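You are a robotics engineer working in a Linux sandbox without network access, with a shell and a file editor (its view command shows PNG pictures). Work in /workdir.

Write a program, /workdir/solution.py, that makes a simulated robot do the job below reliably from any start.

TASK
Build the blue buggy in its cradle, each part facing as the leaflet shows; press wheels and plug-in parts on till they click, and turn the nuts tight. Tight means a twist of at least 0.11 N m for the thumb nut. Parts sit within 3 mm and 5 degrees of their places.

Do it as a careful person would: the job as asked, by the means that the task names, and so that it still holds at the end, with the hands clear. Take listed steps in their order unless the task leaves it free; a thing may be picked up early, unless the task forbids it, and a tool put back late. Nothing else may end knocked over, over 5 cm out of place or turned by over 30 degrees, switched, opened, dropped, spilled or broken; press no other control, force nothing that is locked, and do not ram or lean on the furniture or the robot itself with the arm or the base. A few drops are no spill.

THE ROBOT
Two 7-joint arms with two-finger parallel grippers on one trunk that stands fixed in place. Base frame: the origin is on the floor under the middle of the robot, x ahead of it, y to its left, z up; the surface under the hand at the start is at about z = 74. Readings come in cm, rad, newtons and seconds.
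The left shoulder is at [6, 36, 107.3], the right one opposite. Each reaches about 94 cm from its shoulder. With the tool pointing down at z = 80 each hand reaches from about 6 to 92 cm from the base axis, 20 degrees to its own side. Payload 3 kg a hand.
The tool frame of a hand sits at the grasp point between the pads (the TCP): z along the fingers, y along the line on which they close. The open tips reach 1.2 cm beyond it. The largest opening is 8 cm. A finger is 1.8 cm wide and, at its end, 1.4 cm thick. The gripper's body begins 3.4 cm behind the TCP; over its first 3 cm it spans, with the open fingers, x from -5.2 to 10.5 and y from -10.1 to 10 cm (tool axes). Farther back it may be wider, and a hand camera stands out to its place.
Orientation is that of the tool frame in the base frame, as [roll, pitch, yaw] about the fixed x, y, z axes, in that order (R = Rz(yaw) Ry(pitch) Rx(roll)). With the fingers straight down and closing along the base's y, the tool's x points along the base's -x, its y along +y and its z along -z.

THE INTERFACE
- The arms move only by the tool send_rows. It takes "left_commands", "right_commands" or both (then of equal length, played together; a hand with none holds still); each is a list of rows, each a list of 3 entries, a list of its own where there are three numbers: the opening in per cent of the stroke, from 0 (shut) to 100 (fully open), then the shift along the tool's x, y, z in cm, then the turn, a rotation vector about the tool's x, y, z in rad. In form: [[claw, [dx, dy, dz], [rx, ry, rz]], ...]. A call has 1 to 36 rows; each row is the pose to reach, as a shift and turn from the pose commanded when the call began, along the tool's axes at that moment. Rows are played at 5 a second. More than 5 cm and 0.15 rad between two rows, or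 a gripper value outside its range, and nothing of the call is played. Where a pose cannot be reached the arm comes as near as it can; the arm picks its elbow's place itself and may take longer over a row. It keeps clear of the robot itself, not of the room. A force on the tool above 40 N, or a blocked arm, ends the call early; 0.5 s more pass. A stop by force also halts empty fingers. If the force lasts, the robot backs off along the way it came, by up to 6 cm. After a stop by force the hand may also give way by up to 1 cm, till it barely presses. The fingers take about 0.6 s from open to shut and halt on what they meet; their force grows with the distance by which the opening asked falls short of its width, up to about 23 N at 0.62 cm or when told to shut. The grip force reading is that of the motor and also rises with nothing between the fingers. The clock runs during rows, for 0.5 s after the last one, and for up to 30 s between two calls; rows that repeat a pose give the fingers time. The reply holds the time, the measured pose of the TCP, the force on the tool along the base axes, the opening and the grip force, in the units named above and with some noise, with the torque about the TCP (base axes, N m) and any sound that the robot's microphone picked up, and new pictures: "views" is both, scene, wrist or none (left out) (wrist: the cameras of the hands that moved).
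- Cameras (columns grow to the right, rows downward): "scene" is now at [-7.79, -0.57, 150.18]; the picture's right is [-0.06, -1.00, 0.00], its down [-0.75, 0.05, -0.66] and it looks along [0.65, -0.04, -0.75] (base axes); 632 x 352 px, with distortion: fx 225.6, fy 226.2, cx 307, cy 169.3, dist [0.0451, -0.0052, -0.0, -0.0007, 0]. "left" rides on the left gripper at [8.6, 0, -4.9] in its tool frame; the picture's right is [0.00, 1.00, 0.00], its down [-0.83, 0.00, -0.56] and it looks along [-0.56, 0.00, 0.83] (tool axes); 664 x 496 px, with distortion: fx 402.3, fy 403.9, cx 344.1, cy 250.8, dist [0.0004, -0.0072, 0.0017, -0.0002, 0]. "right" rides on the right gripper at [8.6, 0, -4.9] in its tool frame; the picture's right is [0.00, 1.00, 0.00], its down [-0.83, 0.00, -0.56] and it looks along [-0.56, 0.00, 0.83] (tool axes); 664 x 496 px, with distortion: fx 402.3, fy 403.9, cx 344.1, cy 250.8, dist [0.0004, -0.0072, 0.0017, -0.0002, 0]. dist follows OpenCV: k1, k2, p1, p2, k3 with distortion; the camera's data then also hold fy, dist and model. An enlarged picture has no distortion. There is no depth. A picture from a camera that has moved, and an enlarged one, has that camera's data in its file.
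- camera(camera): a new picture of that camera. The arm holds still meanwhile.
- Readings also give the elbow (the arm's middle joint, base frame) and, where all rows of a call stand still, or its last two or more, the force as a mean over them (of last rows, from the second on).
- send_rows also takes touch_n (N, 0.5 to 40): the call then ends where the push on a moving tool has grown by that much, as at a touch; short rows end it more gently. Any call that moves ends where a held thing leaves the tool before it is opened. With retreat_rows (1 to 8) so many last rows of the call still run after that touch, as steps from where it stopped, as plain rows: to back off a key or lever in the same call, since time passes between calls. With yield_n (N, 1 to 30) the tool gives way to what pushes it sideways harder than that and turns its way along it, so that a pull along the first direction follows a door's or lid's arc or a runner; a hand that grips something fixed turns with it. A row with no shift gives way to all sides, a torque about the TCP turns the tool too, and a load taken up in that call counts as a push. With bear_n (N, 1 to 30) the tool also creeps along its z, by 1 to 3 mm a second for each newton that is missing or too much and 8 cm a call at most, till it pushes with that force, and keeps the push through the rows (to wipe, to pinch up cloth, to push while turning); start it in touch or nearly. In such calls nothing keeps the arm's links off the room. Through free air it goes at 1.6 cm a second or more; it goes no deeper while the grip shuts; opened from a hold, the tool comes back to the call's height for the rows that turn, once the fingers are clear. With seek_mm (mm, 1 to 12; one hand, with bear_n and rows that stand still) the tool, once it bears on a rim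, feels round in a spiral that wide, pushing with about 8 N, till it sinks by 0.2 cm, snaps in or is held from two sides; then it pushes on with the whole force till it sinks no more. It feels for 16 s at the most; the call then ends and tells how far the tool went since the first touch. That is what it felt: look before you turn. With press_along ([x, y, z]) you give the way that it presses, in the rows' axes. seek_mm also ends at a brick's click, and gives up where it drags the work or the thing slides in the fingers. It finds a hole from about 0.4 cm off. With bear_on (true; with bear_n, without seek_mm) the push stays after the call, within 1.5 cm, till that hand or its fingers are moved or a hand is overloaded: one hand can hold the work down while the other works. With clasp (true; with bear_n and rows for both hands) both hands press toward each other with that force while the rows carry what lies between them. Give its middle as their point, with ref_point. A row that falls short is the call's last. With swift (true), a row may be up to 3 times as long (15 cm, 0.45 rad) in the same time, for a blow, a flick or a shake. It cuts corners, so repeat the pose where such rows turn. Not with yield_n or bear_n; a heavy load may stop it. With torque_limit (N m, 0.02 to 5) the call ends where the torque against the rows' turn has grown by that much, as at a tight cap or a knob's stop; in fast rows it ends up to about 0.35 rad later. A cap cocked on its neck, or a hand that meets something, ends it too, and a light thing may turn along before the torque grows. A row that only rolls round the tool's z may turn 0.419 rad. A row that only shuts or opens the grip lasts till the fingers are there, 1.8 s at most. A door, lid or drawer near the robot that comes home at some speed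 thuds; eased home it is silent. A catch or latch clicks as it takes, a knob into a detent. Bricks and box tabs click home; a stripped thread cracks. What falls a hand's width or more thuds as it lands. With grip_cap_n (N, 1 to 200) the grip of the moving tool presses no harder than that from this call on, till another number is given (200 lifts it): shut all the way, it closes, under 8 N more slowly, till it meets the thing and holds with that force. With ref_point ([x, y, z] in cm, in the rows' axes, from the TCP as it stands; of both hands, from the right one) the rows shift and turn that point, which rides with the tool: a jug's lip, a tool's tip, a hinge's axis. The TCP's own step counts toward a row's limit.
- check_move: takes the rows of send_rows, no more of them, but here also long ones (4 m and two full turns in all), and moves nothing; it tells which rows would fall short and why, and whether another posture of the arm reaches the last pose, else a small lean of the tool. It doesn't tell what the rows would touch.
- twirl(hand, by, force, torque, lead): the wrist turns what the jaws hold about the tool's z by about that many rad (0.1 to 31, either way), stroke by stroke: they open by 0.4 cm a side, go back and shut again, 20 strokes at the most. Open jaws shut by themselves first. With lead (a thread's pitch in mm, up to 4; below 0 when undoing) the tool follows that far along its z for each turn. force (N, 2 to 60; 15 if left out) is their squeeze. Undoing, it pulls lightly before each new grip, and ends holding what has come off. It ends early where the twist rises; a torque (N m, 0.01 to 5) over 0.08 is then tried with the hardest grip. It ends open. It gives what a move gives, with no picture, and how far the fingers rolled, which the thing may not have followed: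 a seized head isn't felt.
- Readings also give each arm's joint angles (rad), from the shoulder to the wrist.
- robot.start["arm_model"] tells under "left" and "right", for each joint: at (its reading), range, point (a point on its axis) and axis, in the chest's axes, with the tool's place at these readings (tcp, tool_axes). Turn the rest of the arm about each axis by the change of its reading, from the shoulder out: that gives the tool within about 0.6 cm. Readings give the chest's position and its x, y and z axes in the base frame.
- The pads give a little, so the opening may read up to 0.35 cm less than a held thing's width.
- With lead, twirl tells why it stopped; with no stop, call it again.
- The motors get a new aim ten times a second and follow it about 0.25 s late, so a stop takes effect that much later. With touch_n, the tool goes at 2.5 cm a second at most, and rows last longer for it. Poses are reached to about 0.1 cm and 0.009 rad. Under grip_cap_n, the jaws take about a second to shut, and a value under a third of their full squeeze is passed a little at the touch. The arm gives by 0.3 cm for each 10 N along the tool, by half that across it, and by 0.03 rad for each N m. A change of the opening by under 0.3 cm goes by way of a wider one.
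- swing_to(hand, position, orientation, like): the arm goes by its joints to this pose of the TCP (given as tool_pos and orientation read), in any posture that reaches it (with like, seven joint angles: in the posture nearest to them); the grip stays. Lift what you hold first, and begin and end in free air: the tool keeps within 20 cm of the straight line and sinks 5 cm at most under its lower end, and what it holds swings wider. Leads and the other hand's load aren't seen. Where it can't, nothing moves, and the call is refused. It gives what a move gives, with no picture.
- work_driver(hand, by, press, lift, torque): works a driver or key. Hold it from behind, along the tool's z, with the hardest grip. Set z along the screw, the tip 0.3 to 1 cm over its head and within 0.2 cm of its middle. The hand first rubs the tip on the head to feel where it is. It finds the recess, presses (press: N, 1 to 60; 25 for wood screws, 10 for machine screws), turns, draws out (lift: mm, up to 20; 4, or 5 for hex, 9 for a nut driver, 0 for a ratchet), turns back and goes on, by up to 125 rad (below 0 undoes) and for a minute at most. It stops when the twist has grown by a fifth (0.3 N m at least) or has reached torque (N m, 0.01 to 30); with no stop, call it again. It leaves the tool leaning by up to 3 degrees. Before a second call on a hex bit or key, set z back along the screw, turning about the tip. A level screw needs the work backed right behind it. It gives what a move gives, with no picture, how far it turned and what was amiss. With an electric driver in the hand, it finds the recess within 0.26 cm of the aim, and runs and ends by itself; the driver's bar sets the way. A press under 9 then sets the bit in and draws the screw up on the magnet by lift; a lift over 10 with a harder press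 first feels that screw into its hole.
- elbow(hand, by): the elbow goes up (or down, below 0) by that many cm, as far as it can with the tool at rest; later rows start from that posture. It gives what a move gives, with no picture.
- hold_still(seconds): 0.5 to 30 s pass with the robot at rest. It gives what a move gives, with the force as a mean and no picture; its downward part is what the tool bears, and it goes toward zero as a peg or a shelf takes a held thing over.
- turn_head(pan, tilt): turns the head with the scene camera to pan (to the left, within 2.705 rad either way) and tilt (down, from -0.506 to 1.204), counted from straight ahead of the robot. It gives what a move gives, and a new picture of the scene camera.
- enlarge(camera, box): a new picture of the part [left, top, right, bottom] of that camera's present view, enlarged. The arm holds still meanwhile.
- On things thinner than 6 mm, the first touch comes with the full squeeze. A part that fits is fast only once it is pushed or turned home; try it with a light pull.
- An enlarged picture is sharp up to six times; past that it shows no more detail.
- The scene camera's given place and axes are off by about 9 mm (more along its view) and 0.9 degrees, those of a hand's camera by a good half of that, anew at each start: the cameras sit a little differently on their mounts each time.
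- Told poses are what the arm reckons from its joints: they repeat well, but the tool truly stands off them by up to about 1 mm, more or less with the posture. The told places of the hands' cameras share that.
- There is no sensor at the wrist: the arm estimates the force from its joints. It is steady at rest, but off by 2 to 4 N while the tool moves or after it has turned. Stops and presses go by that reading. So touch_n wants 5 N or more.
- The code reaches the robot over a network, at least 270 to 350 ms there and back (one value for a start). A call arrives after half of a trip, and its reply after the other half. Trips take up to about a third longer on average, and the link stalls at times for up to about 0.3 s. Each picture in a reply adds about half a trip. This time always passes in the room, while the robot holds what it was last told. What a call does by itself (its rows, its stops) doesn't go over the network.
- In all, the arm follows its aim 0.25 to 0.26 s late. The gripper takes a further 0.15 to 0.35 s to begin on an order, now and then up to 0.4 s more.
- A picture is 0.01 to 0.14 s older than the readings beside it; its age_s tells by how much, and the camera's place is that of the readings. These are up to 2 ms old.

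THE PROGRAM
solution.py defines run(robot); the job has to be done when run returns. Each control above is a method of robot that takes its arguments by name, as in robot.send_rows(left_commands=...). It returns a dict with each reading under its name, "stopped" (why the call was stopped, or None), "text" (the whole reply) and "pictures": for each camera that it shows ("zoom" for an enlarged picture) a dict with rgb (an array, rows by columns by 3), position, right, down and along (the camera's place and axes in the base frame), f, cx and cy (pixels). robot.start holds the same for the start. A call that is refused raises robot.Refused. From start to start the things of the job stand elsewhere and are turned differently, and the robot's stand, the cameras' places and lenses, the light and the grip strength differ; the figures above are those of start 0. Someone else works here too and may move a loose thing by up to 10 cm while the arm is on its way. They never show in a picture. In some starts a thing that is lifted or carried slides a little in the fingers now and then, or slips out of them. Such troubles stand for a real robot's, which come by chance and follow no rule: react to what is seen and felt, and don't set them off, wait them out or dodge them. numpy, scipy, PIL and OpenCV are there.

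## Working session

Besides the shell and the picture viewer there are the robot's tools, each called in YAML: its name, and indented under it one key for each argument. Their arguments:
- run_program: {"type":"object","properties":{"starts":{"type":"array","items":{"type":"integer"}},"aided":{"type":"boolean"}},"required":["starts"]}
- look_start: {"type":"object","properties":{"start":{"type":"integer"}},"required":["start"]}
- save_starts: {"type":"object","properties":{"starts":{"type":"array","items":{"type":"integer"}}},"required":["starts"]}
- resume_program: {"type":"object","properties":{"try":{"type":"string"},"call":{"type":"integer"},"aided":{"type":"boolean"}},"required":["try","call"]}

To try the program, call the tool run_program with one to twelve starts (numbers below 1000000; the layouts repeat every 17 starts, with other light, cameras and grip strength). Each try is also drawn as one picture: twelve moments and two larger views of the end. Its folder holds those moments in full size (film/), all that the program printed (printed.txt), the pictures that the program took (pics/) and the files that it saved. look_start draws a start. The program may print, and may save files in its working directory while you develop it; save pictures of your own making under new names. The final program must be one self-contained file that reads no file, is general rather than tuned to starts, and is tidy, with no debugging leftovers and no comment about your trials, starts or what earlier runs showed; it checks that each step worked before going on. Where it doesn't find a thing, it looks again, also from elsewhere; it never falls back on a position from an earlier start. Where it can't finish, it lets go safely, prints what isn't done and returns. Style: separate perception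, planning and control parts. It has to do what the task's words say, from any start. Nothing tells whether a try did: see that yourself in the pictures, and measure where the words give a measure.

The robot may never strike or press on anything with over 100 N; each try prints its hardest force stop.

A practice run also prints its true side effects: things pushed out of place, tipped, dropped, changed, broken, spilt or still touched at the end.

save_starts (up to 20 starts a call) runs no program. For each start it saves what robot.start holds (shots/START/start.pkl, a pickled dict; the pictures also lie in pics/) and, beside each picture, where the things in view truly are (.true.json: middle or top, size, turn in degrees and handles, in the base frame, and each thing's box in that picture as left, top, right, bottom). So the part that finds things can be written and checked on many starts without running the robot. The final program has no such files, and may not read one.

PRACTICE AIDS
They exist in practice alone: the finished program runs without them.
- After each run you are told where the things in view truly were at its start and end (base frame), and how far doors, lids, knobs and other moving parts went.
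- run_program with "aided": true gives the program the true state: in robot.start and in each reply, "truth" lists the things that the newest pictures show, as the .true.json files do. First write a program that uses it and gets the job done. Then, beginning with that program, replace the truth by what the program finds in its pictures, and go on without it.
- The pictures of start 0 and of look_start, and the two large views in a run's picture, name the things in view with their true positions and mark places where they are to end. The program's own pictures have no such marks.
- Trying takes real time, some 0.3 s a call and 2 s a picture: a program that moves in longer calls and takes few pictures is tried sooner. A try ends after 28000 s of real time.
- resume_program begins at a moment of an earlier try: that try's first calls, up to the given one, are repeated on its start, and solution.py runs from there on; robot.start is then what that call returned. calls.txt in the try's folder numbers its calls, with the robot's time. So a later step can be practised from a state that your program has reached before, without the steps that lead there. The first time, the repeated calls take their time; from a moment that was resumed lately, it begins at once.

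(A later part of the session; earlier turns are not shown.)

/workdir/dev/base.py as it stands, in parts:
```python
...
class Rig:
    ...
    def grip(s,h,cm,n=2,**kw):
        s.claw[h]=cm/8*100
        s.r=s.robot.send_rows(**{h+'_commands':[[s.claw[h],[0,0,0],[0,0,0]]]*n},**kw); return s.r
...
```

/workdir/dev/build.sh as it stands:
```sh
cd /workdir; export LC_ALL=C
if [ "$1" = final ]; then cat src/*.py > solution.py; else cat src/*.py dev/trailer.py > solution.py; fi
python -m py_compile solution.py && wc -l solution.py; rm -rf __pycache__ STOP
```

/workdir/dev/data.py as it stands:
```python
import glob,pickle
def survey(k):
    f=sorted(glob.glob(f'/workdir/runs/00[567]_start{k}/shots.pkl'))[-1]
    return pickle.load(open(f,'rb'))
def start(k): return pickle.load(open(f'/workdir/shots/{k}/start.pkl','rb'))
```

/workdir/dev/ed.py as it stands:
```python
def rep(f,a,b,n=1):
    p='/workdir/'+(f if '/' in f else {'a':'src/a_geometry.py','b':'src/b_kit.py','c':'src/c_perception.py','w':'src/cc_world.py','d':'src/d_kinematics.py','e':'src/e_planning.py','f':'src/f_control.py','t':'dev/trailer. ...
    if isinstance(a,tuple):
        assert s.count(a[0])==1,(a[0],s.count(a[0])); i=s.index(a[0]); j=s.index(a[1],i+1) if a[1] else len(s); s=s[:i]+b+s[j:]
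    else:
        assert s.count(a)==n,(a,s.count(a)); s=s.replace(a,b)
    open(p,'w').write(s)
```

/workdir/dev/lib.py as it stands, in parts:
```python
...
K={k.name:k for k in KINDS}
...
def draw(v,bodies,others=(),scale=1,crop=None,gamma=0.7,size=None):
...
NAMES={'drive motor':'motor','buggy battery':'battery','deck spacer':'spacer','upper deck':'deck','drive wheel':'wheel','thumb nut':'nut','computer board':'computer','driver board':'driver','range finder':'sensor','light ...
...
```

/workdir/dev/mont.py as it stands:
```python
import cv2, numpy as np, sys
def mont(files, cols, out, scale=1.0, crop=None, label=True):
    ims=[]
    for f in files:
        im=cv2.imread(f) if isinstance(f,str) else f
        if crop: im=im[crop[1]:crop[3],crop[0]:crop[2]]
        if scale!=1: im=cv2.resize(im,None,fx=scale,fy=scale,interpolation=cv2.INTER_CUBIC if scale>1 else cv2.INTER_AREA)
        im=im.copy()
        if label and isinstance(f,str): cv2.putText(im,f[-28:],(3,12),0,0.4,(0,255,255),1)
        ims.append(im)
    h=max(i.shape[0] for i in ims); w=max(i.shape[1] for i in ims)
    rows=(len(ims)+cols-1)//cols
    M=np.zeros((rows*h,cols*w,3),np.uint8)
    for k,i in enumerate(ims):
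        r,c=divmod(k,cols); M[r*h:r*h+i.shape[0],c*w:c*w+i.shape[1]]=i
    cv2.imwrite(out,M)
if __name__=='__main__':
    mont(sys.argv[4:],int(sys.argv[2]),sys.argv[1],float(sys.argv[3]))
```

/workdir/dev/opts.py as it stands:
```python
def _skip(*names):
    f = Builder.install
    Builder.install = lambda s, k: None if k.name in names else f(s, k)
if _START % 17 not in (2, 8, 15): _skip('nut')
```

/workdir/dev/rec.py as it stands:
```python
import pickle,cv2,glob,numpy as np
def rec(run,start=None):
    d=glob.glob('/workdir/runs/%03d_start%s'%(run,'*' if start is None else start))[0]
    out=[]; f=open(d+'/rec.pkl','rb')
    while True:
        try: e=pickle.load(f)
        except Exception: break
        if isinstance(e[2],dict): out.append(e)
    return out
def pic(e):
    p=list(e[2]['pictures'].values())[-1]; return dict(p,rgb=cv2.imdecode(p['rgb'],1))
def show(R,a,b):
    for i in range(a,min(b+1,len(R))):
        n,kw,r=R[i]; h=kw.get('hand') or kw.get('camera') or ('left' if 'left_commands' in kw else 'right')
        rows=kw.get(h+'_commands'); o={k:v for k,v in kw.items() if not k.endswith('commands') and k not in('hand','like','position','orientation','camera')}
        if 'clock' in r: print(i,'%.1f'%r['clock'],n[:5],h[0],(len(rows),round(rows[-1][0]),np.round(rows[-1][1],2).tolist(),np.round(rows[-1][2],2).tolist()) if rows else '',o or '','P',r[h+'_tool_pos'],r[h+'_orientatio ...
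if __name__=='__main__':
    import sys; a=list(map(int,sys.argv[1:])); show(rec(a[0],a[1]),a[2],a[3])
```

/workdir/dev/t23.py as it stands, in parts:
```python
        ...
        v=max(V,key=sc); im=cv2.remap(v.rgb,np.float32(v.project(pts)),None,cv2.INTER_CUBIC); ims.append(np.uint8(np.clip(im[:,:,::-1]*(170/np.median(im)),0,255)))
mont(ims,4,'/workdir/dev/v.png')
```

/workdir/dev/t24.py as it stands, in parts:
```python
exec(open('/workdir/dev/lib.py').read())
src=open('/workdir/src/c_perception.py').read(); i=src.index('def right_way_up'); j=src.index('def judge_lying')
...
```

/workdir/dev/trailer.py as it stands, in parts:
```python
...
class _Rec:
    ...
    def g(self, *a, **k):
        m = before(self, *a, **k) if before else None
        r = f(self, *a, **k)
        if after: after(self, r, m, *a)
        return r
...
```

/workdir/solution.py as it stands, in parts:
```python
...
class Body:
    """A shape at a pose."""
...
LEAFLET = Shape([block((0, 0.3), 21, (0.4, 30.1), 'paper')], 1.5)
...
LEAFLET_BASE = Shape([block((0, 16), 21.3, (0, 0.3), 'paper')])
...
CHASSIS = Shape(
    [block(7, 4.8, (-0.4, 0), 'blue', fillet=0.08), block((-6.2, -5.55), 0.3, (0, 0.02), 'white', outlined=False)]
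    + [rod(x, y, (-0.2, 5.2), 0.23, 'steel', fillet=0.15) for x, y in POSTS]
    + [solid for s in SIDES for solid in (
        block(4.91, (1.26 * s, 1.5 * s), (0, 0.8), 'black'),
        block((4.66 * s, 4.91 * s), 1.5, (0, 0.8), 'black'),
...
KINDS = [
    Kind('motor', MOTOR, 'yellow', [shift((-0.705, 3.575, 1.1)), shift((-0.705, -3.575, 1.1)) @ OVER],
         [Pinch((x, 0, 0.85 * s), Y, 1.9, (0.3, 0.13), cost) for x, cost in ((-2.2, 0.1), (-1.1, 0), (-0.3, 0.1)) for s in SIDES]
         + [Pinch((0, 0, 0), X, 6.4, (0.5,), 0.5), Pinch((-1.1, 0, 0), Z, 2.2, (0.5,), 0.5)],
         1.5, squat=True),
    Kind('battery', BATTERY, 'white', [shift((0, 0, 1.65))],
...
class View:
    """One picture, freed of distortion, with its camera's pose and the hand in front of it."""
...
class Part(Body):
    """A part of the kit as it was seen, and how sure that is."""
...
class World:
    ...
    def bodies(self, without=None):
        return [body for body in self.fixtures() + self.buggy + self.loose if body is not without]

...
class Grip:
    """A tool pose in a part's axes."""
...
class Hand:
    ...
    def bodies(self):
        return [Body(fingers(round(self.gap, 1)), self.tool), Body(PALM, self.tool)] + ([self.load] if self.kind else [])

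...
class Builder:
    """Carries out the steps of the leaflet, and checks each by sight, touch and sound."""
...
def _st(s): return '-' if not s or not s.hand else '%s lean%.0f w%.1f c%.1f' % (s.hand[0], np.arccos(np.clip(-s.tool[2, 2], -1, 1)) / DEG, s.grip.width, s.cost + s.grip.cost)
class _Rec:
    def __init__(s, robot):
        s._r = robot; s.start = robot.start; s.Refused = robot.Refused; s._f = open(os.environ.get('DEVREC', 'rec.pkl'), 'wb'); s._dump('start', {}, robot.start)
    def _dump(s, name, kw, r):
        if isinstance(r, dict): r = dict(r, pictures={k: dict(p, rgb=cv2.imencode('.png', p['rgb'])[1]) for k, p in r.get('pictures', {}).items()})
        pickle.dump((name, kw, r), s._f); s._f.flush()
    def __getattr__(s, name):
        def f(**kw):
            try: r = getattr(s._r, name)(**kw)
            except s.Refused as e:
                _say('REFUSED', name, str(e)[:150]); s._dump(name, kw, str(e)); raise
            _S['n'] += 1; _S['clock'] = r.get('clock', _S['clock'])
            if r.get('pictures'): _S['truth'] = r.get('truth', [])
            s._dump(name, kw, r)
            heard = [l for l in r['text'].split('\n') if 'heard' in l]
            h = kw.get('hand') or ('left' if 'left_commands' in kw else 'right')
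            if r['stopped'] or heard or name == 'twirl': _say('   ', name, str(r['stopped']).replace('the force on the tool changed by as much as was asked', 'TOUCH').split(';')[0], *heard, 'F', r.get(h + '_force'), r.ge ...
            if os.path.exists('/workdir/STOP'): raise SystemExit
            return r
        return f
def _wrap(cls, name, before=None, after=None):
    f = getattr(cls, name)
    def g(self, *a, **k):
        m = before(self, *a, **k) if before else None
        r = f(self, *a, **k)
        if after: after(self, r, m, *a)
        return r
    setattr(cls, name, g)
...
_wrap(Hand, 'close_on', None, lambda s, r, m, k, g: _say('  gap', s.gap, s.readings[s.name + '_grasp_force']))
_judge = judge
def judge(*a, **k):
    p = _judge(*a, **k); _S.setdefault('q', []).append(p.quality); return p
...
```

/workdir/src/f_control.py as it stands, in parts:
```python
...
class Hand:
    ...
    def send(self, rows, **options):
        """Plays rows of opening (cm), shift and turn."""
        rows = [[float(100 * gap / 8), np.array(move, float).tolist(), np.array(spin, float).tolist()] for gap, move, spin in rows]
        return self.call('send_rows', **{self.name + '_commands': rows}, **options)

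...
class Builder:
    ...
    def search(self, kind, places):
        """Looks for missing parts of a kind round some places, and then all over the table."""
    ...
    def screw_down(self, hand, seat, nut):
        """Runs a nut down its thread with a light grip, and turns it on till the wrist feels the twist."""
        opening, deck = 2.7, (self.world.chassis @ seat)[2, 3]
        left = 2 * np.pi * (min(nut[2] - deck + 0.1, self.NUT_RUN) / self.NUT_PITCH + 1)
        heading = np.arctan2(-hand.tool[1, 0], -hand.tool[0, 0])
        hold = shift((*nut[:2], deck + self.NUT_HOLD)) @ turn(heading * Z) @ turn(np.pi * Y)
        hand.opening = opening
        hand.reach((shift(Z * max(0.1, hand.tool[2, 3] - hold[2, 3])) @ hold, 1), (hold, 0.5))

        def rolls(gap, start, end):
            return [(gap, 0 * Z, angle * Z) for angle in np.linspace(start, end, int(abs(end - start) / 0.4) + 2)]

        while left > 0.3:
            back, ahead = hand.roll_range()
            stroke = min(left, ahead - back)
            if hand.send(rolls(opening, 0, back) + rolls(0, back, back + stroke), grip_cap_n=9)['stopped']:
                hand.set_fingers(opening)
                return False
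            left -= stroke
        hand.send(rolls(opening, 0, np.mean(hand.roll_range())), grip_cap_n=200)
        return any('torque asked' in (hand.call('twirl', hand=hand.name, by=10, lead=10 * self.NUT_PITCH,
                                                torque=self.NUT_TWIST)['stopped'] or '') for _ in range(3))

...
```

run_program:
  starts: [32,0,3,4,1,9,13]
  aided: true

```text
start 32: the program ran to its end; ended at 479 s after 199 calls; force stops 0; side effects: rv nut1 is still touched; picture: runs/018_start32/film.png
truly, at the start (base frame, cm): drive motor middle [41.6, 14.4, 76.9], turned 5.0 degrees; drive motor middle [41.6, -12.3, 76.9], turned 175.0 degrees; buggy battery middle [47.6, 34.5, 77.4], turned 98.0 degrees; deck spacer middle [30.7, 12.6, 75.9], turned 92.0 degrees; deck spacer middle [53.5, 38.8, 75.9], turned 61.0 degrees; deck spacer middle [62.1, 18.9, 77.7], turned 3.0 degrees; deck spacer middle [31.9, 8.7, 75.9], turned -175.0 degrees; upper deck middle [56.1, -14.2, 77.4], turned -90.0 degrees; drive wheel middle [46.1, 22.0, 76.5], turned 130.0 degrees; drive wheel middle [33.9, -32.3, 76.5], turned 75.0 degrees; thumb nut middle [63.3, 10.7, 76.4], turned -128.0 degrees; thumb nut middle [70.8, 35.3, 74.6], turned 34.0 degrees; thumb nut middle [47.6, 13.3, 76.4], turned 73.0 degrees; thumb nut middle [41.1, 8.6, 76.4], turned -1.0 degrees; computer board middle [63.4, -30.3, 76.8], turned 70.0 degrees; driver board middle [47.3, -26.0, 76.9], turned 149.0 degrees
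truly, at the end (base frame, cm): deck spacer middle [53.7, -2.7, 80.3], turned -29.0 degrees; upper deck middle [48.0, 1.1, 82.2], turned -91.0 degrees; drive wheel middle [46.1, 22.0, 76.5], turned 130.0 degrees; drive wheel middle [33.9, -32.3, 76.5], turned 75.0 degrees; thumb nut middle [53.9, 4.6, 83.2], turned -113.0 degrees; thumb nut middle [53.4, -2.5, 87.2], turned -26.0 degrees; thumb nut middle [47.6, 13.3, 76.4], turned 73.0 degrees; thumb nut middle [41.1, 8.6, 76.4], turned -1.0 degrees; computer board middle [63.4, -30.3, 76.8], turned 70.0 degrees; driver board middle [47.3, -26.0, 76.9], turned 149.0 degrees; range finder middle [59.2, -22.4, 77.2], turned 13.0 degrees; light bar middle [65.8, 37.9, 74.8], turned -5.0 degrees; light bar middle [55.9, 29.7, 76.6], turned 34.0 degrees; lower deck middle [48.0, 1.1, 80.1], turned -92.0 degrees; grey project board middle [49.0, 1.0, 76.2], turned -90.0 degrees; buggy leaflet middle [79.1, 2.5, 87.3], turned -90.0 degrees
Stopped: no posture reaches there.
Stopped: no posture reaches there.
Not fitted: 3 x nut, 2 x wheel, 1 x computer, 1 x driver, 1 x sensor, 2 x strip.

start 0: the program ran to its end; ended at 422 s after 159 calls; force stops 0; side effects: none; picture: runs/018_start0/film.png
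truly, at the start (base frame, cm): drive motor middle [51.6, 14.4, 76.9], turned 5.0 degrees; drive motor middle [51.6, -12.3, 76.9], turned 175.0 degrees; buggy battery middle [45.0, 6.1, 77.4], turned 163.0 degrees; deck spacer middle [62.5, 34.9, 77.7], turned 143.0 degrees; deck spacer middle [68.9, -6.2, 77.7], turned 107.0 degrees; deck spacer middle [41.5, 28.0, 75.9], turned 170.0 degrees; deck spacer middle [44.4, 25.8, 77.7], turned -173.0 degrees; upper deck middle [65.0, -14.0, 77.4], turned -90.0 degrees; drive wheel middle [78.9, 33.1, 74.7], turned 90.0 degrees; drive wheel middle [60.5, -35.0, 75.3], turned -146.0 degrees; thumb nut middle [53.4, 19.8, 76.4], turned 65.0 degrees; thumb nut middle [59.0, 33.5, 76.4], turned 174.0 degrees; thumb nut middle [58.1, 24.1, 76.4], turned -110.0 degrees; thumb nut middle [45.7, 17.4, 76.4], turned -11.0 degrees; computer board middle [46.3, -4.5, 76.8], turned 160.0 degrees; driver board middle [45.8, -22.9, 76.9], turned 83.0 degrees
truly, at the end (base frame, cm): drive motor middle [57.2, 5.2, 79.5], turned 9.0 degrees; drive motor middle [57.3, -3.2, 79.5], turned 178.0 degrees; buggy battery middle [58.0, 1.0, 80.0], turned 90.0 degrees; deck spacer middle [62.5, 34.9, 77.7], turned 143.0 degrees; deck spacer middle [63.7, 4.6, 80.3], turned 128.0 degrees; deck spacer middle [52.1, 4.6, 80.3], turned 160.0 degrees; deck spacer middle [63.8, -2.6, 80.3], turned 176.0 degrees; upper deck middle [65.0, -14.0, 77.4], turned -90.0 degrees; drive wheel middle [78.9, 33.1, 74.7], turned 90.0 degrees; drive wheel middle [60.5, -35.0, 75.3], turned -146.0 degrees; thumb nut middle [53.4, 19.8, 76.4], turned 65.0 degrees; thumb nut middle [59.0, 33.5, 76.4], turned 174.0 degrees; thumb nut middle [58.1, 24.1, 76.4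], turned -110.0 degrees; thumb nut middle [45.7, 17.4, 76.4], turned -11.0 degrees; computer board middle [46.3, -4.5, 76.8], turned 160.0 degrees; driver board middle [45.8, -22.9, 76.9], turned 83.0 degrees
Stopped: no hand can get at the spacer.
Not fitted: 1 x spacer, 1 x deck, 4 x nut, 2 x wheel, 1 x computer, 1 x driver, 1 x sensor, 2 x strip.

start 3: the program ran to its end; ended at 647 s after 290 calls; force stops 0; side effects: none; picture: runs/018_start3/film.png
truly, at the start (base frame, cm): drive motor middle [36.6, 9.4, 76.9], turned 5.0 degrees; drive motor middle [36.6, -17.3, 76.9], turned 175.0 degrees; buggy battery middle [56.0, 16.5, 77.4], turned -141.0 degrees; deck spacer middle [27.3, 17.9, 75.9], turned -33.0 degrees; deck spacer middle [62.3, 20.9, 75.9], turned -125.0 degrees; deck spacer middle [54.8, 32.0, 75.9], turned 144.0 degrees; deck spacer middle [58.4, -9.7, 77.7], turned -27.0 degrees; upper deck middle [38.3, -37.1, 77.4], turned -178.0 degrees; drive wheel middle [40.3, 31.1, 75.6], turned 70.0 degrees; drive wheel middle [48.7, -15.9, 76.5], turned -123.0 degrees; thumb nut middle [48.3, 16.5, 76.4], turned -29.0 degrees; thumb nut middle [32.5, 31.8, 74.6], turned 74.0 degrees; thumb nut middle [47.5, 20.8, 76.4], turned -164.0 degrees; thumb nut middle [65.7, 25.1, 74.6], turned -150.0 degrees; computer board middle [43.7, -23.7, 76.8], turned -82.0 degrees; driver board middle [62.5, -33.5, 75.1], turned -174.0 degrees
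truly, at the end (base frame, cm): drive motor middle [42.3, -8.0, 79.5], turned 98.0 degrees; deck spacer middle [48.7, -7.6, 80.3], turned -156.0 degrees; deck spacer middle [48.8, -0.4, 80.3], turned 74.0 degrees; upper deck middle [43.0, -3.9, 82.2], turned -91.0 degrees; drive wheel middle [40.3, 1.7, 79.5], turned -2.0 degrees; drive wheel middle [40.1, -9.5, 79.5], turned -1.0 degrees; thumb nut middle [48.3, 16.5, 76.4], turned -29.0 degrees; thumb nut middle [32.5, 31.8, 74.6], turned 74.0 degrees; thumb nut middle [47.5, 20.8, 76.4], turned -164.0 degrees; thumb nut middle [65.7, 25.1, 74.6], turned -150.0 degrees; computer board middle [48.5, -17.4, 76.8], turned -180.0 degrees; driver board middle [62.5, -33.5, 75.1], turned -174.0 degrees; range finder middle [47.7, -39.6, 74.8], turned 180.0 degrees; light bar middle [64.8, 32.1, 74.8], turned 178.0 degrees; light bar middle [45.0, 3.7, 76.6], turned 111.0 degrees
Stopped: the buggy is not where it was.
Not fitted: 4 x nut, 1 x computer, 1 x driver, 1 x sensor, 2 x strip.

start 4: the program ran to its end; ended at 926 s after 361 calls; force stops 0; side effects: none; picture: runs/018_start4/film.png
truly, at the start (base frame, cm): drive motor middle [36.6, 14.4, 76.9], turned 5.0 degrees; drive motor middle [36.6, -12.3, 76.9], turned 175.0 degrees; buggy battery middle [65.5, 32.6, 75.6], turned 99.0 degrees; deck spacer middle [44.2, 19.3, 77.7], turned 180.0 degrees; deck spacer middle [56.9, 9.1, 77.7], turned 113.0 degrees; deck spacer middle [51.9, 1.0, 77.7], turned 10.0 degrees; deck spacer middle [39.4, 38.1, 75.9], turned 117.0 degrees; upper deck middle [50.0, -14.0, 77.4], turned -90.0 degrees; drive wheel middle [52.0, 41.4, 74.7], turned -126.0 degrees; drive wheel middle [28.1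, -27.7, 76.5], turned 160.0 degrees; thumb nut middle [28.7, 33.8, 76.4], turned -4.0 degrees; thumb nut middle [51.1, 32.7, 76.4], turned 48.0 degrees; thumb nut middle [28.3, 30.2, 76.4], turned -18.0 degrees; thumb nut middle [60.9, 39.5, 74.6], turned 161.0 degrees; computer board middle [48.4, -33.9, 76.5], turned 29.0 degrees; driver board middle [31.5, -5.9, 76.9], turned 70.0 degrees
truly, at the end (base frame, cm): drive motor middle [42.3, -3.2, 79.5], turned 179.0 degrees; buggy battery middle [43.0, 1.0, 80.0], turned 90.0 degrees; deck spacer middle [48.8, -2.6, 80.3], turned 179.0 degrees; deck spacer middle [37.2, -2.6, 80.3], turned 34.0 degrees; deck spacer middle [37.2, 4.6, 80.3], turned 75.0 degrees; upper deck middle [43.0, 1.0, 82.2], turned -90.0 degrees; drive wheel middle [50.0, -12.2, 76.5], turned -86.0 degrees; drive wheel middle [45.0, -22.5, 76.5], turned 108.0 degrees; thumb nut middle [28.7, 33.8, 76.4], turned -4.0 degrees; thumb nut middle [51.1, 32.7, 76.4], turned 48.0 degrees; thumb nut middle [28.3, 30.2, 76.4], turned -18.0 degrees; thumb nut middle [60.9, 39.5, 74.6], turned 161.0 degrees; computer board middle [48.4, -33.9, 76.5], turned 29.0 degrees; driver board middle [31.5, -5.9, 76.9], turned 70.0 degrees; range finder middle [36.6, -36.9, 75.4], turned -71.0 degrees; light bar middle [47.8, 13.4, 76.6], turned 105.0 degrees
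Stopped: the left arm has no free way.
Not fitted: 4 x nut, 2 x wheel, 1 x computer, 1 x driver, 1 x sensor, 2 x strip.

start 1: the program ran to its end; ended at 421 s after 167 calls; force stops 0; side effects: rv spacer2 is still touched; picture: runs/018_start1/film.png
truly, at the start (base frame, cm): drive motor middle [36.6, 19.4, 76.9], turned 5.0 degrees; drive motor middle [36.6, -7.4, 76.9], turned 175.0 degrees; buggy battery middle [29.6, 29.9, 77.4], turned -105.0 degrees; deck spacer middle [54.5, 17.1, 77.7], turned 63.0 degrees; deck spacer middle [41.1, 14.4, 77.7], turned 11.0 degrees; deck spacer middle [62.6, 38.9, 75.9], turned -91.0 degrees; deck spacer middle [57.7, 30.0, 77.7], turned -70.0 degrees; upper deck middle [50.0, -9.0, 77.4], turned -90.0 degrees; drive wheel middle [50.6, 24.2, 76.5], turned 2.0 degrees; drive wheel middle [35.1, -21.0, 76.5], turned 98.0 degrees; thumb nut middle [58.6, 44.4, 74.6], turned -143.0 degrees; thumb nut middle [57.8, 16.6, 76.4], turned 165.0 degrees; thumb nut middle [38.7, 28.3, 76.4], turned -128.0 degrees; thumb nut middle [54.3, 38.7, 76.4], turned 165.0 degrees; computer board middle [25.0, -12.9, 76.1], turned 20.0 degrees; driver board middle [35.7, -31.5, 75.1], turned 159.0 degrees
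truly, at the end (base frame, cm): 
Stopped: the left arm has no free way.
Stopped: the left arm has no free way.
Not fitted: 1 x spacer, 1 x deck, 4 x nut, 2 x wheel, 1 x computer, 1 x driver, 1 x sensor, 2 x strip.

start 9: the program ran to its end; ended at 930 s after 336 calls; force stops 0; side effects: none; picture: runs/018_start9/film.png
truly, at the start (base frame, cm): drive motor middle [51.6, 24.4, 76.9], turned 5.0 degrees; drive motor middle [51.6, -2.3, 76.9], turned 175.0 degrees; buggy battery middle [59.8, 37.1, 77.4], turned -50.0 degrees; deck spacer middle [48.8, 15.6, 77.7], turned 148.0 degrees; deck spacer middle [62.3, 47.0, 74.6], turned -180.0 degrees; deck spacer middle [49.5, 28.0, 77.7], turned 111.0 degrees; deck spacer middle [64.8, 29.0, 77.7], turned -42.0 degrees; upper deck middle [64.8, -9.3, 77.4], turned -26.0 degrees; drive wheel middle [57.0, 48.4, 74.7], turned -83.0 degrees; drive wheel middle [45.4, -13.2, 76.5], turned -148.0 degrees; thumb nut middle [80.2, 35.9, 74.6], turned 131.0 degrees; thumb nut middle [49.2, 33.2, 76.4], turned -145.0 degrees; thumb nut middle [65.9, 44.4, 76.4], turned -109.0 degrees; thumb nut middle [69.0, 8.5, 76.4], turned 34.0 degrees; computer board middle [58.0, -28.0, 75.0], turned 152.0 degrees; driver board middle [44.2, 2.0, 76.9], turned -27.0 degrees
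truly, at the end (base frame, cm): upper deck middle [58.0, 11.0, 82.2], turned -90.0 degrees; drive wheel middle [58.4, -12.5, 76.5], turned -74.0 degrees; drive wheel middle [55.2, 5.4, 79.5], turned 180.0 degrees; thumb nut middle [49.2, 33.2, 76.4], turned -145.0 degrees; thumb nut middle [65.9, 44.4, 76.4], turned -109.0 degrees; thumb nut middle [69.0, 8.5, 76.4], turned 34.0 degrees; computer board middle [58.0, -28.0, 75.0], turned 152.0 degrees; driver board middle [47.1, -0.9, 76.9], turned 3.0 degrees; range finder middle [78.2, -15.6, 74.8], turned 147.0 degrees; light bar middle [47.3, 9.5, 76.6], turned -20.0 degrees; light bar middle [70.8, 30.9, 76.6], turned -5.0 degrees
Stopped: the buggy is not where it was.
Not fitted: 4 x nut, 1 x wheel, 1 x computer, 1 x driver, 1 x sensor, 2 x strip.

start 13: the program ran to its end; ended at 408 s after 196 calls; force stops 0; side effects: rv wheel0 is still touched; picture: runs/018_start13/film.png
truly, at the start (base frame, cm): drive motor middle [36.6, 4.4, 76.9], turned 5.0 degrees; drive motor middle [36.6, -22.3, 76.9], turned 175.0 degrees; buggy battery middle [36.5, 27.8, 76.8], turned 1.0 degrees; deck spacer middle [54.5, 22.8, 77.7], turned 77.0 degrees; deck spacer middle [39.7, 9.6, 77.7], turned 162.0 degrees; deck spacer middle [39.4, 16.0, 77.7], turned 12.0 degrees; deck spacer middle [54.0, -13.5, 77.7], turned 167.0 degrees; upper deck middle [42.5, -33.8, 77.4], turned 149.0 degrees; drive wheel middle [59.8, 23.5, 76.5], turned 87.0 degrees; drive wheel middle [28.2, -35.6, 76.5], turned -2.0 degrees; thumb nut middle [45.6, 28.2, 74.6], turned 64.0 degrees; thumb nut middle [26.1, 18.9, 74.6], turned -95.0 degrees; thumb nut middle [26.2, 5.8, 74.6], turned 160.0 degrees; thumb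 nut middle [26.1, -5.7, 74.6], turned -92.0 degrees; computer board middle [42.0, -47.2, 75.0], turned -90.0 degrees; driver board middle [60.1, -36.9, 76.9], turned -128.0 degrees
truly, at the end (base frame, cm): drive motor middle [42.2, -5.0, 79.5], turned 33.0 degrees; drive motor middle [42.3, -13.2, 79.5], turned 174.0 degrees; buggy battery middle [42.9, -9.1, 80.0], turned -89.0 degrees; deck spacer middle [48.8, -12.6, 80.3], turned 41.0 degrees; deck spacer middle [48.7, -5.4, 80.3], turned 125.0 degrees; deck spacer middle [37.2, -12.8, 80.3], turned 76.0 degrees; deck spacer middle [37.1, -5.6, 80.3], turned -176.0 degrees; upper deck middle [43.0, -9.1, 82.2], turned -89.0 degrees; drive wheel middle [40.3, -2.1, 88.9], turned -1.0 degrees; drive wheel middle [28.2, -35.6, 76.5], turned -2.0 degrees; thumb nut middle [45.6, 28.2, 74.6], turned 64.0 degrees; thumb nut middle [26.1, 18.9, 74.6], turned -95.0 degrees; thumb nut middle [26.2, 5.8, 74.6], turned 160.0 degrees; thumb nut middle [26.1, -5.7, 74.6], turned -92.0 degrees; computer board middle [42.0, -47.2, 75.0], turned -90.0 degrees; driver board middle [60.1, -36.9, 76.9], turned -128.0 degrees
Stopped: the left arm has no free way.
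Stopped: the left arm has no free way.
Not fitted: 4 x nut, 2 x wheel, 1 x computer, 1 x driver, 1 x sensor, 2 x strip.
```

```bash
cd /workdir; cat > dev/lg.py <<'E'
"""compact view of logs: python dev/lg.py RUN [starts]"""
import sys,glob,re
run=int(sys.argv[1]); 
for d in sorted(glob.glob('/workdir/runs/%03d_start*'%run),key=lambda d:int(d.rpartition('start')[2])):
    k=d.rpartition('start')[2]
    if sys.argv[2:] and k not in sys.argv[2:]: continue
    print('==',k,'L%d'%(int(k)%17)); n=0
    for l in open(d+'/log.txt'):
        l=l.rstrip(); w=l.split()+['']*3; nums=[[float(x) for x in g.split()] for g in re.findall(r'\[([-\d. e]+)\]',l)]; mx=lambda i:max(map(abs,nums[i])); t=w[2]
        if t in('found','gap'): continue
        if t=='PLAN' and not re.search('SPOT|HAND|None| c[3-9]\.',l): continue
        if t=='confirm' and w[3]=='True' and nums[-1][0]>0.52 and mx(-3)<0.3: continue
        if t=='held' and mx(0)<0.22 and mx(1)<2.5 and max(nums[2])>0.55: continue
        if t=='buggy' and float(w[3])>0.42 and mx(0)<0.33 and mx(1)<2.5: continue
        if t=='push' and w[3]=='True': continue
        if t=='examine' and float(re.search(r' q([-\d.]+)',l)[1])>0.7 and float(w[-5])<0.3: continue
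        if t=='seated' and mx(0)<0.17 and mx(1)<2.5 and float(l.rpartition('q')[2])>0.6: continue
        if t=='send_rows' and ('TOUCH' in l or 'snap' in l): continue
        if t=='twirl' and 'torque asked' in l: continue
        if t=='stock:' and '[]' in l: continue
        n+=1
        if n<(60 if sys.argv[2:] else 16) or t=='END': print(re.sub(r'\(stopped in (row \d+).*','\\1',l)[:140])
E
python dev/lg.py 18
```

```text
== 0 L0
30 48s stock: missing ['spacer'] chassis [58.04 1.04 78.42]
33 85s confirm False motor [51.6 -12.4 76.9] [180 0 0] q0.94 err[2.24 5.14 0.02] [0. 0. 0.] [0. 0. 0.] q [-0.16 0.39]
33 85s TROUBLE the motor does not lie as it did
55 131s examine motor [49.5 -14.7 76.9] [-48 11 33] q0.18 err[0.07 2.76 0.03] 2 moved 3.22 2.29
79 178s confirm False battery [45.3 7. 77.5] [0 0 73] q0.74 err[0.25 0.95 0.06] [0. 0. 0.] [0. 0. 0.] q [0.87 1.08]
79 178s TROUBLE the battery does not lie as it did
85 190s examine battery [45. 6.1 77.5] [0 0 -107] q1.09 err[0.03 0.03 0.11] 2 moved 0.94 0.00
142 299s PLAN None | - | - SPOT 52s
142 299s PLAN None | - | - SPOT 114s
148 338s examine spacer [78.3 6.8 74.6] [90 0 7] q0.39 err[14.63 2.24 -5.71] 2 moved 1.73 0.01
154 351s PLAN None | - | - SPOT 49s
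154 351s PLAN None | - | - SPOT 105s
158 388s examine spacer [77.8 12.1 74.8] [-90 -2 -173] q0.64 err[14.08 7.5 -5.48] 2 moved 0.73 0.02
158 388s PLAN None | - | - SPOT 49s
158 388s PLAN None | - | - SPOT 110s
159 422s END real 985s cpu 405s
== 1 L1
70 160s TROUBLE the battery slipped from the fingers
78 174s TROUBLE the right arm has no free way
78 174s forgot nut [38.6 28.3 76.4] [0 0 83] q0.95 err[-1.44 -2.61 0.02]
116 253s swing_to stopped (left hand): the held thing left the tool F [-0.8, 1.4, -0.3]
116 253s TROUBLE the spacer slipped from the fingers
154 349s TROUBLE the left arm has no free way
154 349s PLAN spacer [69.3 29.9 74.6] [-90 0 -18] q0.00 | l lean45 w1.2 c2.3 | l lean45 w1.2 c3.1 [-5.8 -3.6] 24s
159 383s PLAN spacer [69.3 29.8 74.6] [-177 90 -105] q0.77 | l lean45 w1.2 c1.9 | l lean45 w1.2 c3.1 [-5.8 -3.6] 22s
167 421s TROUBLE the left arm has no free way
167 421s TROUBLE the left arm has no free way
167 421s TROUBLE the left arm has no free way
167 421s END real 674s cpu 133s
== 3 L3
189 412s buggy 0.41 [0.06 -0.17 0.36] [0.6 -0.1 -1. ]
198 430s buggy 0.24 [0.06 -0.17 0.36] [0.6 -0.1 -1. ]
198 430s TROUBLE the buggy is not where it was
216 467s buggy 0.28 [0.06 -0.17 0.36] [0.6 -0.1 -1. ]
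216 467s TROUBLE the buggy is not where it was
227 496s TROUBLE the left arm has no free way
241 527s buggy 0.26 [0.06 -0.17 0.36] [0.6 -0.1 -1. ]
241 527s TROUBLE the buggy is not where it was
260 574s buggy 0.22 [0.06 -0.17 0.36] [0.6 -0.1 -1. ]
260 574s TROUBLE the buggy is not where it was
279 619s buggy 0.22 [0.06 -0.17 0.36] [0.6 -0.1 -1. ]
279 619s TROUBLE the buggy is not where it was
290 646s END real 937s cpu 95s
== 4 L4
37 94s swing_to stopped (right hand): the held thing left the tool F [0.6, -1.0, 1.2]
37 94s TROUBLE the motor slipped from the fingers
60 140s PLAN motor [30.8 12.4 77.4] [90 0 19] q0.95 | r lean11 w6.4 c1.0 | r lean56 w6.4 c2.9 SPOT 7s
78 188s examine motor [32.5 13.1 77. ] [0 0 90] q1.11 err[0.06 0.07 0.12] 2 moved 0.48 0.40
87 209s held [0.24 0.14 -0.14] [0. 2.1 0.3] q [0.57 0.63] err [0.18 -0.14 0.35]
89 212s held [-0.19 0.01 0.22] [-0.2 -3.2 0.1] q [0.75 0.86] err [-0.06 -0.26 0.08]
92 217s push False [0.03 -0.05 0.55] [-0.2 0. 0.1] dF [1.6 2.1 -2.5]
98 227s seated motor [0.26 0.03 0.34] [0.2 -4. 0.7] q0.96
104 242s seated motor [0.24 0.03 0.41] [-0.2 -6.5 0.7] q0.91
104 242s TROUBLE the motor does not sit in its place
224 477s TROUBLE the left arm has no free way
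230 492s TROUBLE the left arm has no free way
242 545s TROUBLE the right arm has no free way
252 568s examine wheel [50.5 -12.8 76.6] [0 0 -90] q1.15 err[0.11 0.09 0.1 ] 2 moved 0.84 0.40
262 599s buggy 0.33 [0.3 0.03 -0.27] [-1. -0. 1.]
361 925s END real 1311s cpu 220s
== 9 L9
119 258s PLAN wheel [56.9 48.5 74.7] [0 0 161] q1.07 | l lean0 w5.8 c0.2 | l lean0 w5.8 c0.1 SPOT 80s
123 295s TROUBLE the fingers have no room at the wheel
124 298s PLAN driver [44.2 2. 77. ] [0 0 63] q0.92 | l lean0 w1.6 c0.1 | l lean0 w1.6 c0.0 SPOT 78s
135 350s PLAN wheel [56.9 48.4 74.7] [0 0 168] q0.00 | l lean22 w5.8 c1.3 | l lean23 w5.8 c0.7 SPOT 71s
140 389s PLAN wheel [56.9 48.4 74.8] [0 0 168] q1.13 | l lean23 w5.8 c1.2 | l lean22 w5.8 c0.7 SPOT 78s
149 436s send_rows stopped in row 1 (left hand): the held thing left the tool F [0.3, -0.4, -0.2]
186 530s examine wheel [63.3 24.5 76.5] [0 0 -73] q1.13 err[-0.09 0.05 0.04] 2 moved 2.46 0.00
214 597s push False [-0.07 0.32 0.07] [0.1 -0.1 0.1] dF [-3.2 5.3 3.3]
216 599s held [0.11 0.02 0.01] [-0.7 3.3 0.4] q [0.72 0.95] err [-0.08 0.17 -0.06]
216 599s buggy 0.36 [0.04 -0.19 -0.06] [-0.2 0.1 -0.6]
218 601s buggy 0.28 [0.04 -0.19 -0.06] [-0.2 0.1 -0.6]
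218 601s TROUBLE the buggy is not where it was
230 626s examine wheel [57.9 -12.2 76.5] [0 0 -175] q1.13 err[-0.05 0.1 0.04] 2 moved 0.91 0.39
230 626s PLAN wheel [57.9 -12.2 76.5] [0 0 -175] q1.13 | l lean23 w5.8 c0.8 | l lean66 w5.8 c3.6 [-2.81 4.9 ] 6s
239 652s buggy 0.19 [0.04 -0.19 -0.06] [-0.2 0.1 -0.6]
336 929s END real 1531s cpu 480s
== 13 L13
38 94s held [0.06 0.02 0.18] [-0. 3.4 -0.1] q [0.76 0.86] err [-0.01 0.01 0.07]
107 236s push False [0.04 -0.03 1.7 ] [-0.2 -0.2 -0.3] dF [1.7 -2.6 -1.8]
151 316s swing_to stopped (right hand): the held thing left the tool heard: thud F [-0.5, -0.9, 2.8]
151 316s TROUBLE the deck slipped from the fingers
185 388s push False [-0.04 0.54 0.04] [0.2 -0.1 -0.2] dF [-2.3 7.2 3. ]
187 390s buggy 0.77 [-0.09 -0.06 0.08] [-0.1 -0. -2.6]
188 394s push False [0.01 0.58 -0.01] [0.5 0. 0.2] dF [-0.5 2.8 -0.2]
190 395s buggy 0.74 [-0.08 -0.2 0.08] [0. 0.1 -2.9]
191 399s push False [0.02 0.58 -0.04] [0.6 -0. 0.3] dF [0.1 4.1 0. ]
193 400s buggy 0.71 [-0.08 -0.35 0.05] [-0. -0.1 -2.8]
194 404s push False [0.06 0.76 -0.09] [0.6 -0.2 -0. ] dF [-0.4 3. 0.1]
195 406s TROUBLE the wheel does not go home
196 408s TROUBLE the left arm has no free way
196 408s TROUBLE the left arm has no free way
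196 408s END real 656s cpu 66s
== 32 L15
37 94s TROUBLE the motor slipped from the fingers
199 479s held [-0.05 0.11 -0.35] [0.4 -1. -0.1] q [0.42 0.97] err [0.25 -0.17 0.13]
199 479s TROUBLE the nut has slid too far in the fingers
199 479s TROUBLE no posture reaches there
199 479s TROUBLE no posture reaches there
199 479s END real 786s cpu 64s/workdir/dev/lg.py:11: SyntaxWarning: invalid escape sequence '\.'
  if t=='PLAN' and not re.search('SPOT|HAND|None| c[3-9]\.',l): continue
```

```bash
cd /workdir; sed -i "s/re.search('SPOT/re.search(r'SPOT/" dev/lg.py; python - <<'E'
import sys; sys.path.insert(0,'/workdir/dev')
from ed import rep
rep('t',"        pickle.dump((name, kw, r), s._f); s._f.flush()","        pickle.dump((name, kw, r, _snap()), s._f); s._f.flush()")
rep('t',"class _Rec:",'''def _snap():
    b = _S.get('b')
    if not b: return None
    w = b.world
    return dict(board=w.board, chassis=w.chassis, leaflet=[(x.shape is LEAFLET, x.pose) for x in w.leaflet], buggy=[(p.kind.name, p.pose) for p in w.buggy[1:]],
                filled=[(k.name, i) for k in KINDS for i, s in enumerate(k.seats) if any(s is f for f in w.filled)], loose=[(p.kind.name, p.pose, p.quality, p.examined) for p in w.loose],
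                hands={n: (h.mount_error, h.opening, h.kind and (h.kind.name, h.grip.pose, h.grip.width)) for n, h in b.hands.items()}, active=b.active)
class _Rec:''')
rep('t',"_judge = judge\n","_wrap(Builder, '__init__', None, lambda s, *a: _S.update(b=s))\n_judge = judge\n")
E
cat >> dev/lib.py <<'E'
from rec import rec,pic,show
exec(open('/workdir/dev/restore.py').read())
class Fake:
    class Refused(Exception): pass
    def __init__(s,R): s.start=decode(R[0][2])
def state(R,n):
    "the Builder as it was when call n had just returned"
    global find_chassis
    f=find_chassis; find_chassis=lambda v:R[1][3]['chassis']; b=Builder(Fake(R)); find_chassis=f
    restore(b,R,n); return b
def view(b,R,n):
    h=b.hands[R[n][1]['camera']]; return View(pic(R[n]),h.mount_error,[state(R,n).hands[h.name].bodies()[0]])
def truth(R,n,name): return [(np.round(t['centre'],1).tolist(),t.get('yaw'),t.get('tilt')) for t in R[n][2].get('truth',[]) if NAMES.get(t['name'])==name]
E
cat > dev/restore.py <<'E'
def decode(r): return dict(r, pictures={k: dict(p, rgb=cv2.imdecode(p['rgb'], 1)) for k, p in r.get('pictures', {}).items()})
def restore(b, R, n, m=None):
    S = R[n if m is None else m][3]; w = b.world; K = {k.name: k for k in KINDS}
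    w.board = S['board']; w.buggy = [Body(CHASSIS, S['chassis'])] + [Part(K[k].shape, T, K[k]) for k, T in S['buggy']]
    w.leaflet = [Body(LEAFLET if a else LEAFLET_BASE, T) for a, T in S['leaflet']]; w.filled = [K[k].seats[i] for k, i in S['filled']]
    w.loose = [Part(K[k].shape, T, K[k], q, e) for k, T, q, e in S['loose']]; b.active = S['active']
    for name, (err, opening, load) in S['hands'].items():
        h = b.hands[name]; h.mount_error, h.opening = err, opening
        if load: h.kind, h.grip = K[load[0]], Grip(load[1], load[2])
    for e in R[:n + 1]: h.readings.update(e[2])
E
cat > dev/replay.py <<'E'
import sys,os,pickle,glob
os.environ['OMP_NUM_THREADS']=os.environ['OPENBLAS_NUM_THREADS']='1'
d='/workdir/runs/%03d_start%s'%(int(sys.argv[1]),sys.argv[2]); os.chdir(d); N=int(sys.argv[3])
if not os.path.exists('rec0.pkl'): os.rename('rec.pkl','rec0.pkl')
os.environ['DEVLOG']='log2.txt'
exec(open('/workdir/solution.py').read()); exec(open('/workdir/dev/restore.py').read())
class Rep:
    class Refused(Exception): pass
    def __init__(s): s.f=open('rec0.pkl','rb'); s.start=decode(pickle.load(s.f)[2]); s.n=0
    def __getattr__(s,name):
        def f(**kw):
            s.n+=1
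            if s.n>N: raise SystemExit
            e=pickle.load(s.f); assert e[0]==name,(e[0],name)
            if isinstance(e[2],str): raise s.Refused(e[2])
            return decode(e[2])
        return f
run(Rep())
E
sh dev/build.sh; (for a in "1 170" "3 235" "4 265" "32 200"; do python dev/replay.py 18 $a; done) >/tmp/a.txt 2>&1 & (for a in "13 200" "9 241" "0 141"; do python dev/replay.py 18 $a; done) > /tmp/b.txt 2>&1; wait; tail -qn1 runs/018*/log2.txt
```

```text
2020 solution.py
141 299s END real 81s cpu 81s
167 421s END real 143s cpu 142s
196 408s END real 70s cpu 69s
235 517s END real 83s cpu 83s
199 479s END real 66s cpu 66s
265 604s END real 121s cpu 121s
241 657s END real 416s cpu 413s
```

```bash
cd /workdir; grep -E "^(17[5-9]|18[0-9]|19[0-9]) " runs/018_start13/log.txt | cut -c1-150; grep -E "^(15[5-9]|1[678][0-9]|19[0-8]) " runs/018_start3/log.txt | cut -c1-150; cat > dev/t25.py <<'E'
exec(open('/workdir/dev/lib.py').read())
ims=[]
for a in sys.argv[3:]:
    run,k,*ns=map(int,a.split(',')); R=rec(run,k)
    for n in ns:
        b=state(R,min(n+1,len(R)-1)); restore(b,R,n,min(n+1,len(R)-1)); v=view(b,R,n); h=b.hands[R[n][1]['camera']]
        im=draw(v,b.world.buggy+b.world.loose+([h.load] if h.kind else [])); cv2.putText(im,'%d:%d'%(k,n),(5,20),0,0.6,(0,255,255),2); ims.append(im)
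mont(ims,int(sys.argv[1]),'/workdir/dev/v.png',float(sys.argv[2]))
E
python dev/t25.py 3 0.95 18,13,184,187 18,3,189,198 18,9,213,216
```

```text
177 369s confirm True wheel [59.9 23.7 76.6] [0 0 167] q0.93 err[0.09 0.17 0.09] [0.1 0.07 -0.02] [0. 0. 2.9] q [1.12 1.13]
179 374s gap 5.68 43.9
182 382s held [-0.05 -0.03 -0. ] [-0. 0. -0.1] q [0.68 0.68] err [-0.08 0.11 0.18]
182 382s buggy 0.73 [-0.09 0.17 0.07] [0. 0.1 -0.5]
184 385s held [-0. -0. 0.02] [-0.1 0. -0. ] q [0.95 0.95] err [-0.07 0.03 0.1 ]
184 385s buggy 0.76 [-0.02 0.05 0.08] [0. 0.1 -2.4]
185 388s send_rows stopped in row 11 (left hand): TOUCH F [-0.3, 2.8, -0.4]
185 388s push False [-0.04 0.54 0.04] [0.2 -0.1 -0.2] dF [-2.3 7.2 3. ]
187 390s held [0.01 -0.02 -0.01] [-0. 0.1 -0. ] q [0.95 0.95] err [-0.01 0.08 0.12]
187 390s buggy 0.77 [-0.09 -0.06 0.08] [-0.1 -0. -2.6]
188 394s send_rows stopped in row 12 (left hand): TOUCH F [-0.4, 3.3, -0.3]
188 394s push False [0.01 0.58 -0.01] [0.5 0. 0.2] dF [-0.5 2.8 -0.2]
190 395s held [0.01 0.01 0.02] [-0. 0. -0.] q [0.97 0.97] err [-0.06 0.09 0.18]
190 395s buggy 0.74 [-0.08 -0.2 0.08] [0. 0.1 -2.9]
191 399s send_rows stopped in row 14 (left hand): TOUCH F [0.1, 3.1, -0.7]
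191 399s push False [0.02 0.58 -0.04] [0.6 -0. 0.3] dF [0.1 4.1 0. ]
193 400s held [0.01 -0.02 0. ] [-0. 0. -0.1] q [0.99 1. ] err [-0.04 0.03 0.09]
193 400s buggy 0.71 [-0.08 -0.35 0.05] [-0. -0.1 -2.8]
194 404s send_rows stopped in row 13 (left hand): TOUCH F [-0.1, 2.9, 0.6]
194 404s push False [0.06 0.76 -0.09] [0.6 -0.2 -0. ] dF [-0.4 3. 0.1]
195 406s TROUBLE the wheel does not go home
196 408s TROUBLE the left arm has no free way
196 408s TROUBLE the left arm has no free way
196 408s END real 656s cpu 66s
157 327s examine wheel [40.3 31.1 75.7] [-22 17 36] q0.98 err[0.02 -0.04 0.11] 2 moved 0.19 0.00
157 327s PLAN wheel [40.3 31.1 75.7] [-22 17 36] q0.98 | l lean30 w5.8 c1.0 | l lean34 w5.8 c1.5 [-2.81 4.9 ] 6s
162 343s confirm True wheel [40.2 31. 75.7] [-21 16 36] q0.98 err[-0.06 -0.09 0.1 ] [-0.07 -0.04 -0.01] [0.4 -0.3 -0.2] q [1.08 1.09]
164 349s gap 5.58 43.0
167 355s held [-0.03 -0.04 -0.08] [-0. 0.1 0.2] q [0.7 0.72] err [0.03 -0.06 0.13]
167 355s buggy 0.76 [0.02 0.14 0.11] [-0. -0.1 0.2]
169 358s held [0.03 0.04 0.05] [0.1 0. 0.2] q [0.99 0.99] err [-0.03 -0.03 0.15]
169 358s buggy 0.81 [0.04 0.09 0.08] [0.1 -0.1 -0.4]
170 363s send_rows None heard: snap F [-1.4, 8.6, -0.1]
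170 363s push True [0.01 -0.11 -0.01] [0.5 0. 0.5] dF [1.4 5.7 2.4]
173 367s buggy 0.79 [0.03 0.01 0.09] [0.1 -0.1 0.2]
173 367s seated wheel [0.04 0.02 0.01] [-0.4 0. -1.1] q0.90
173 367s PLAN wheel [48.7 -15.9 76.5] [0 0 83] q1.09 | r lean23 w5.8 c1.0 | r lean68 w5.8 c2.4 [-2.81 -4.9 ] 7s
178 386s confirm True wheel [48.7 -15.9 76.6] [0 0 82] q1.09 err[-0.02 -0.02 0.11] [0. -0. 0.09] [0. 0.1 -0.9] q [1.01 1.03]
180 391s gap 5.6 42.7
183 400s held [0.04 0. -0.04] [-0.3 0.2 0.1] q [0.97 0.97] err [-0.03 -0.15 -0.03]
183 400s buggy 0.83 [-0.03 0.01 -0.11] [0.4 0. -0. ]
185 403s held [0.01 -0.02 -0.03] [-0. 0.1 0. ] q [0.97 0.96] err [-0.05 -0.24 0.09]
185 403s buggy 0.63 [0.14 -0.06 -0.04] [0.9 -0.2 -0.2]
186 409s send_rows stopped in row 18 (right hand): TOUCH heard: snap F [0.3, -2.0, -1.7]
186 409s push True [-0.04 -0.01 0.09] [-0.1 0.2 -0.2] dF [1.8 -6.7 -0.4]
189 412s buggy 0.41 [0.06 -0.17 0.36] [0.6 -0.1 -1. ]
189 412s seated wheel [0.05 -0.04 -0.03] [0.3 -0.3 0.4] q0.72
189 412s PLAN computer [43.7 -23.8 76.9] [0 0 8] q0.97 | r lean11 w4.2 c0.0 | r lean14 w4.2 c0.1 [1. 0.] 0s
193 420s confirm True computer [43.8 -23.7 76.9] [0 0 8] q0.97 err[0.06 0.01 0.08] [0.11 0.06 0.01] [0. -0. 0.2] q [0.94 0.94]
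195 426s gap 4.12 42.9
198 430s held [-0.02 0.01 -0.06] [-0. 0.3 0.1] q [0.82 0.81] err [0.13 -0.07 0.05]
198 430s buggy 0.24 [0.06 -0.17 0.36] [0.6 -0.1 -1. ]
198 430s TROUBLE the buggy is not where it was
```

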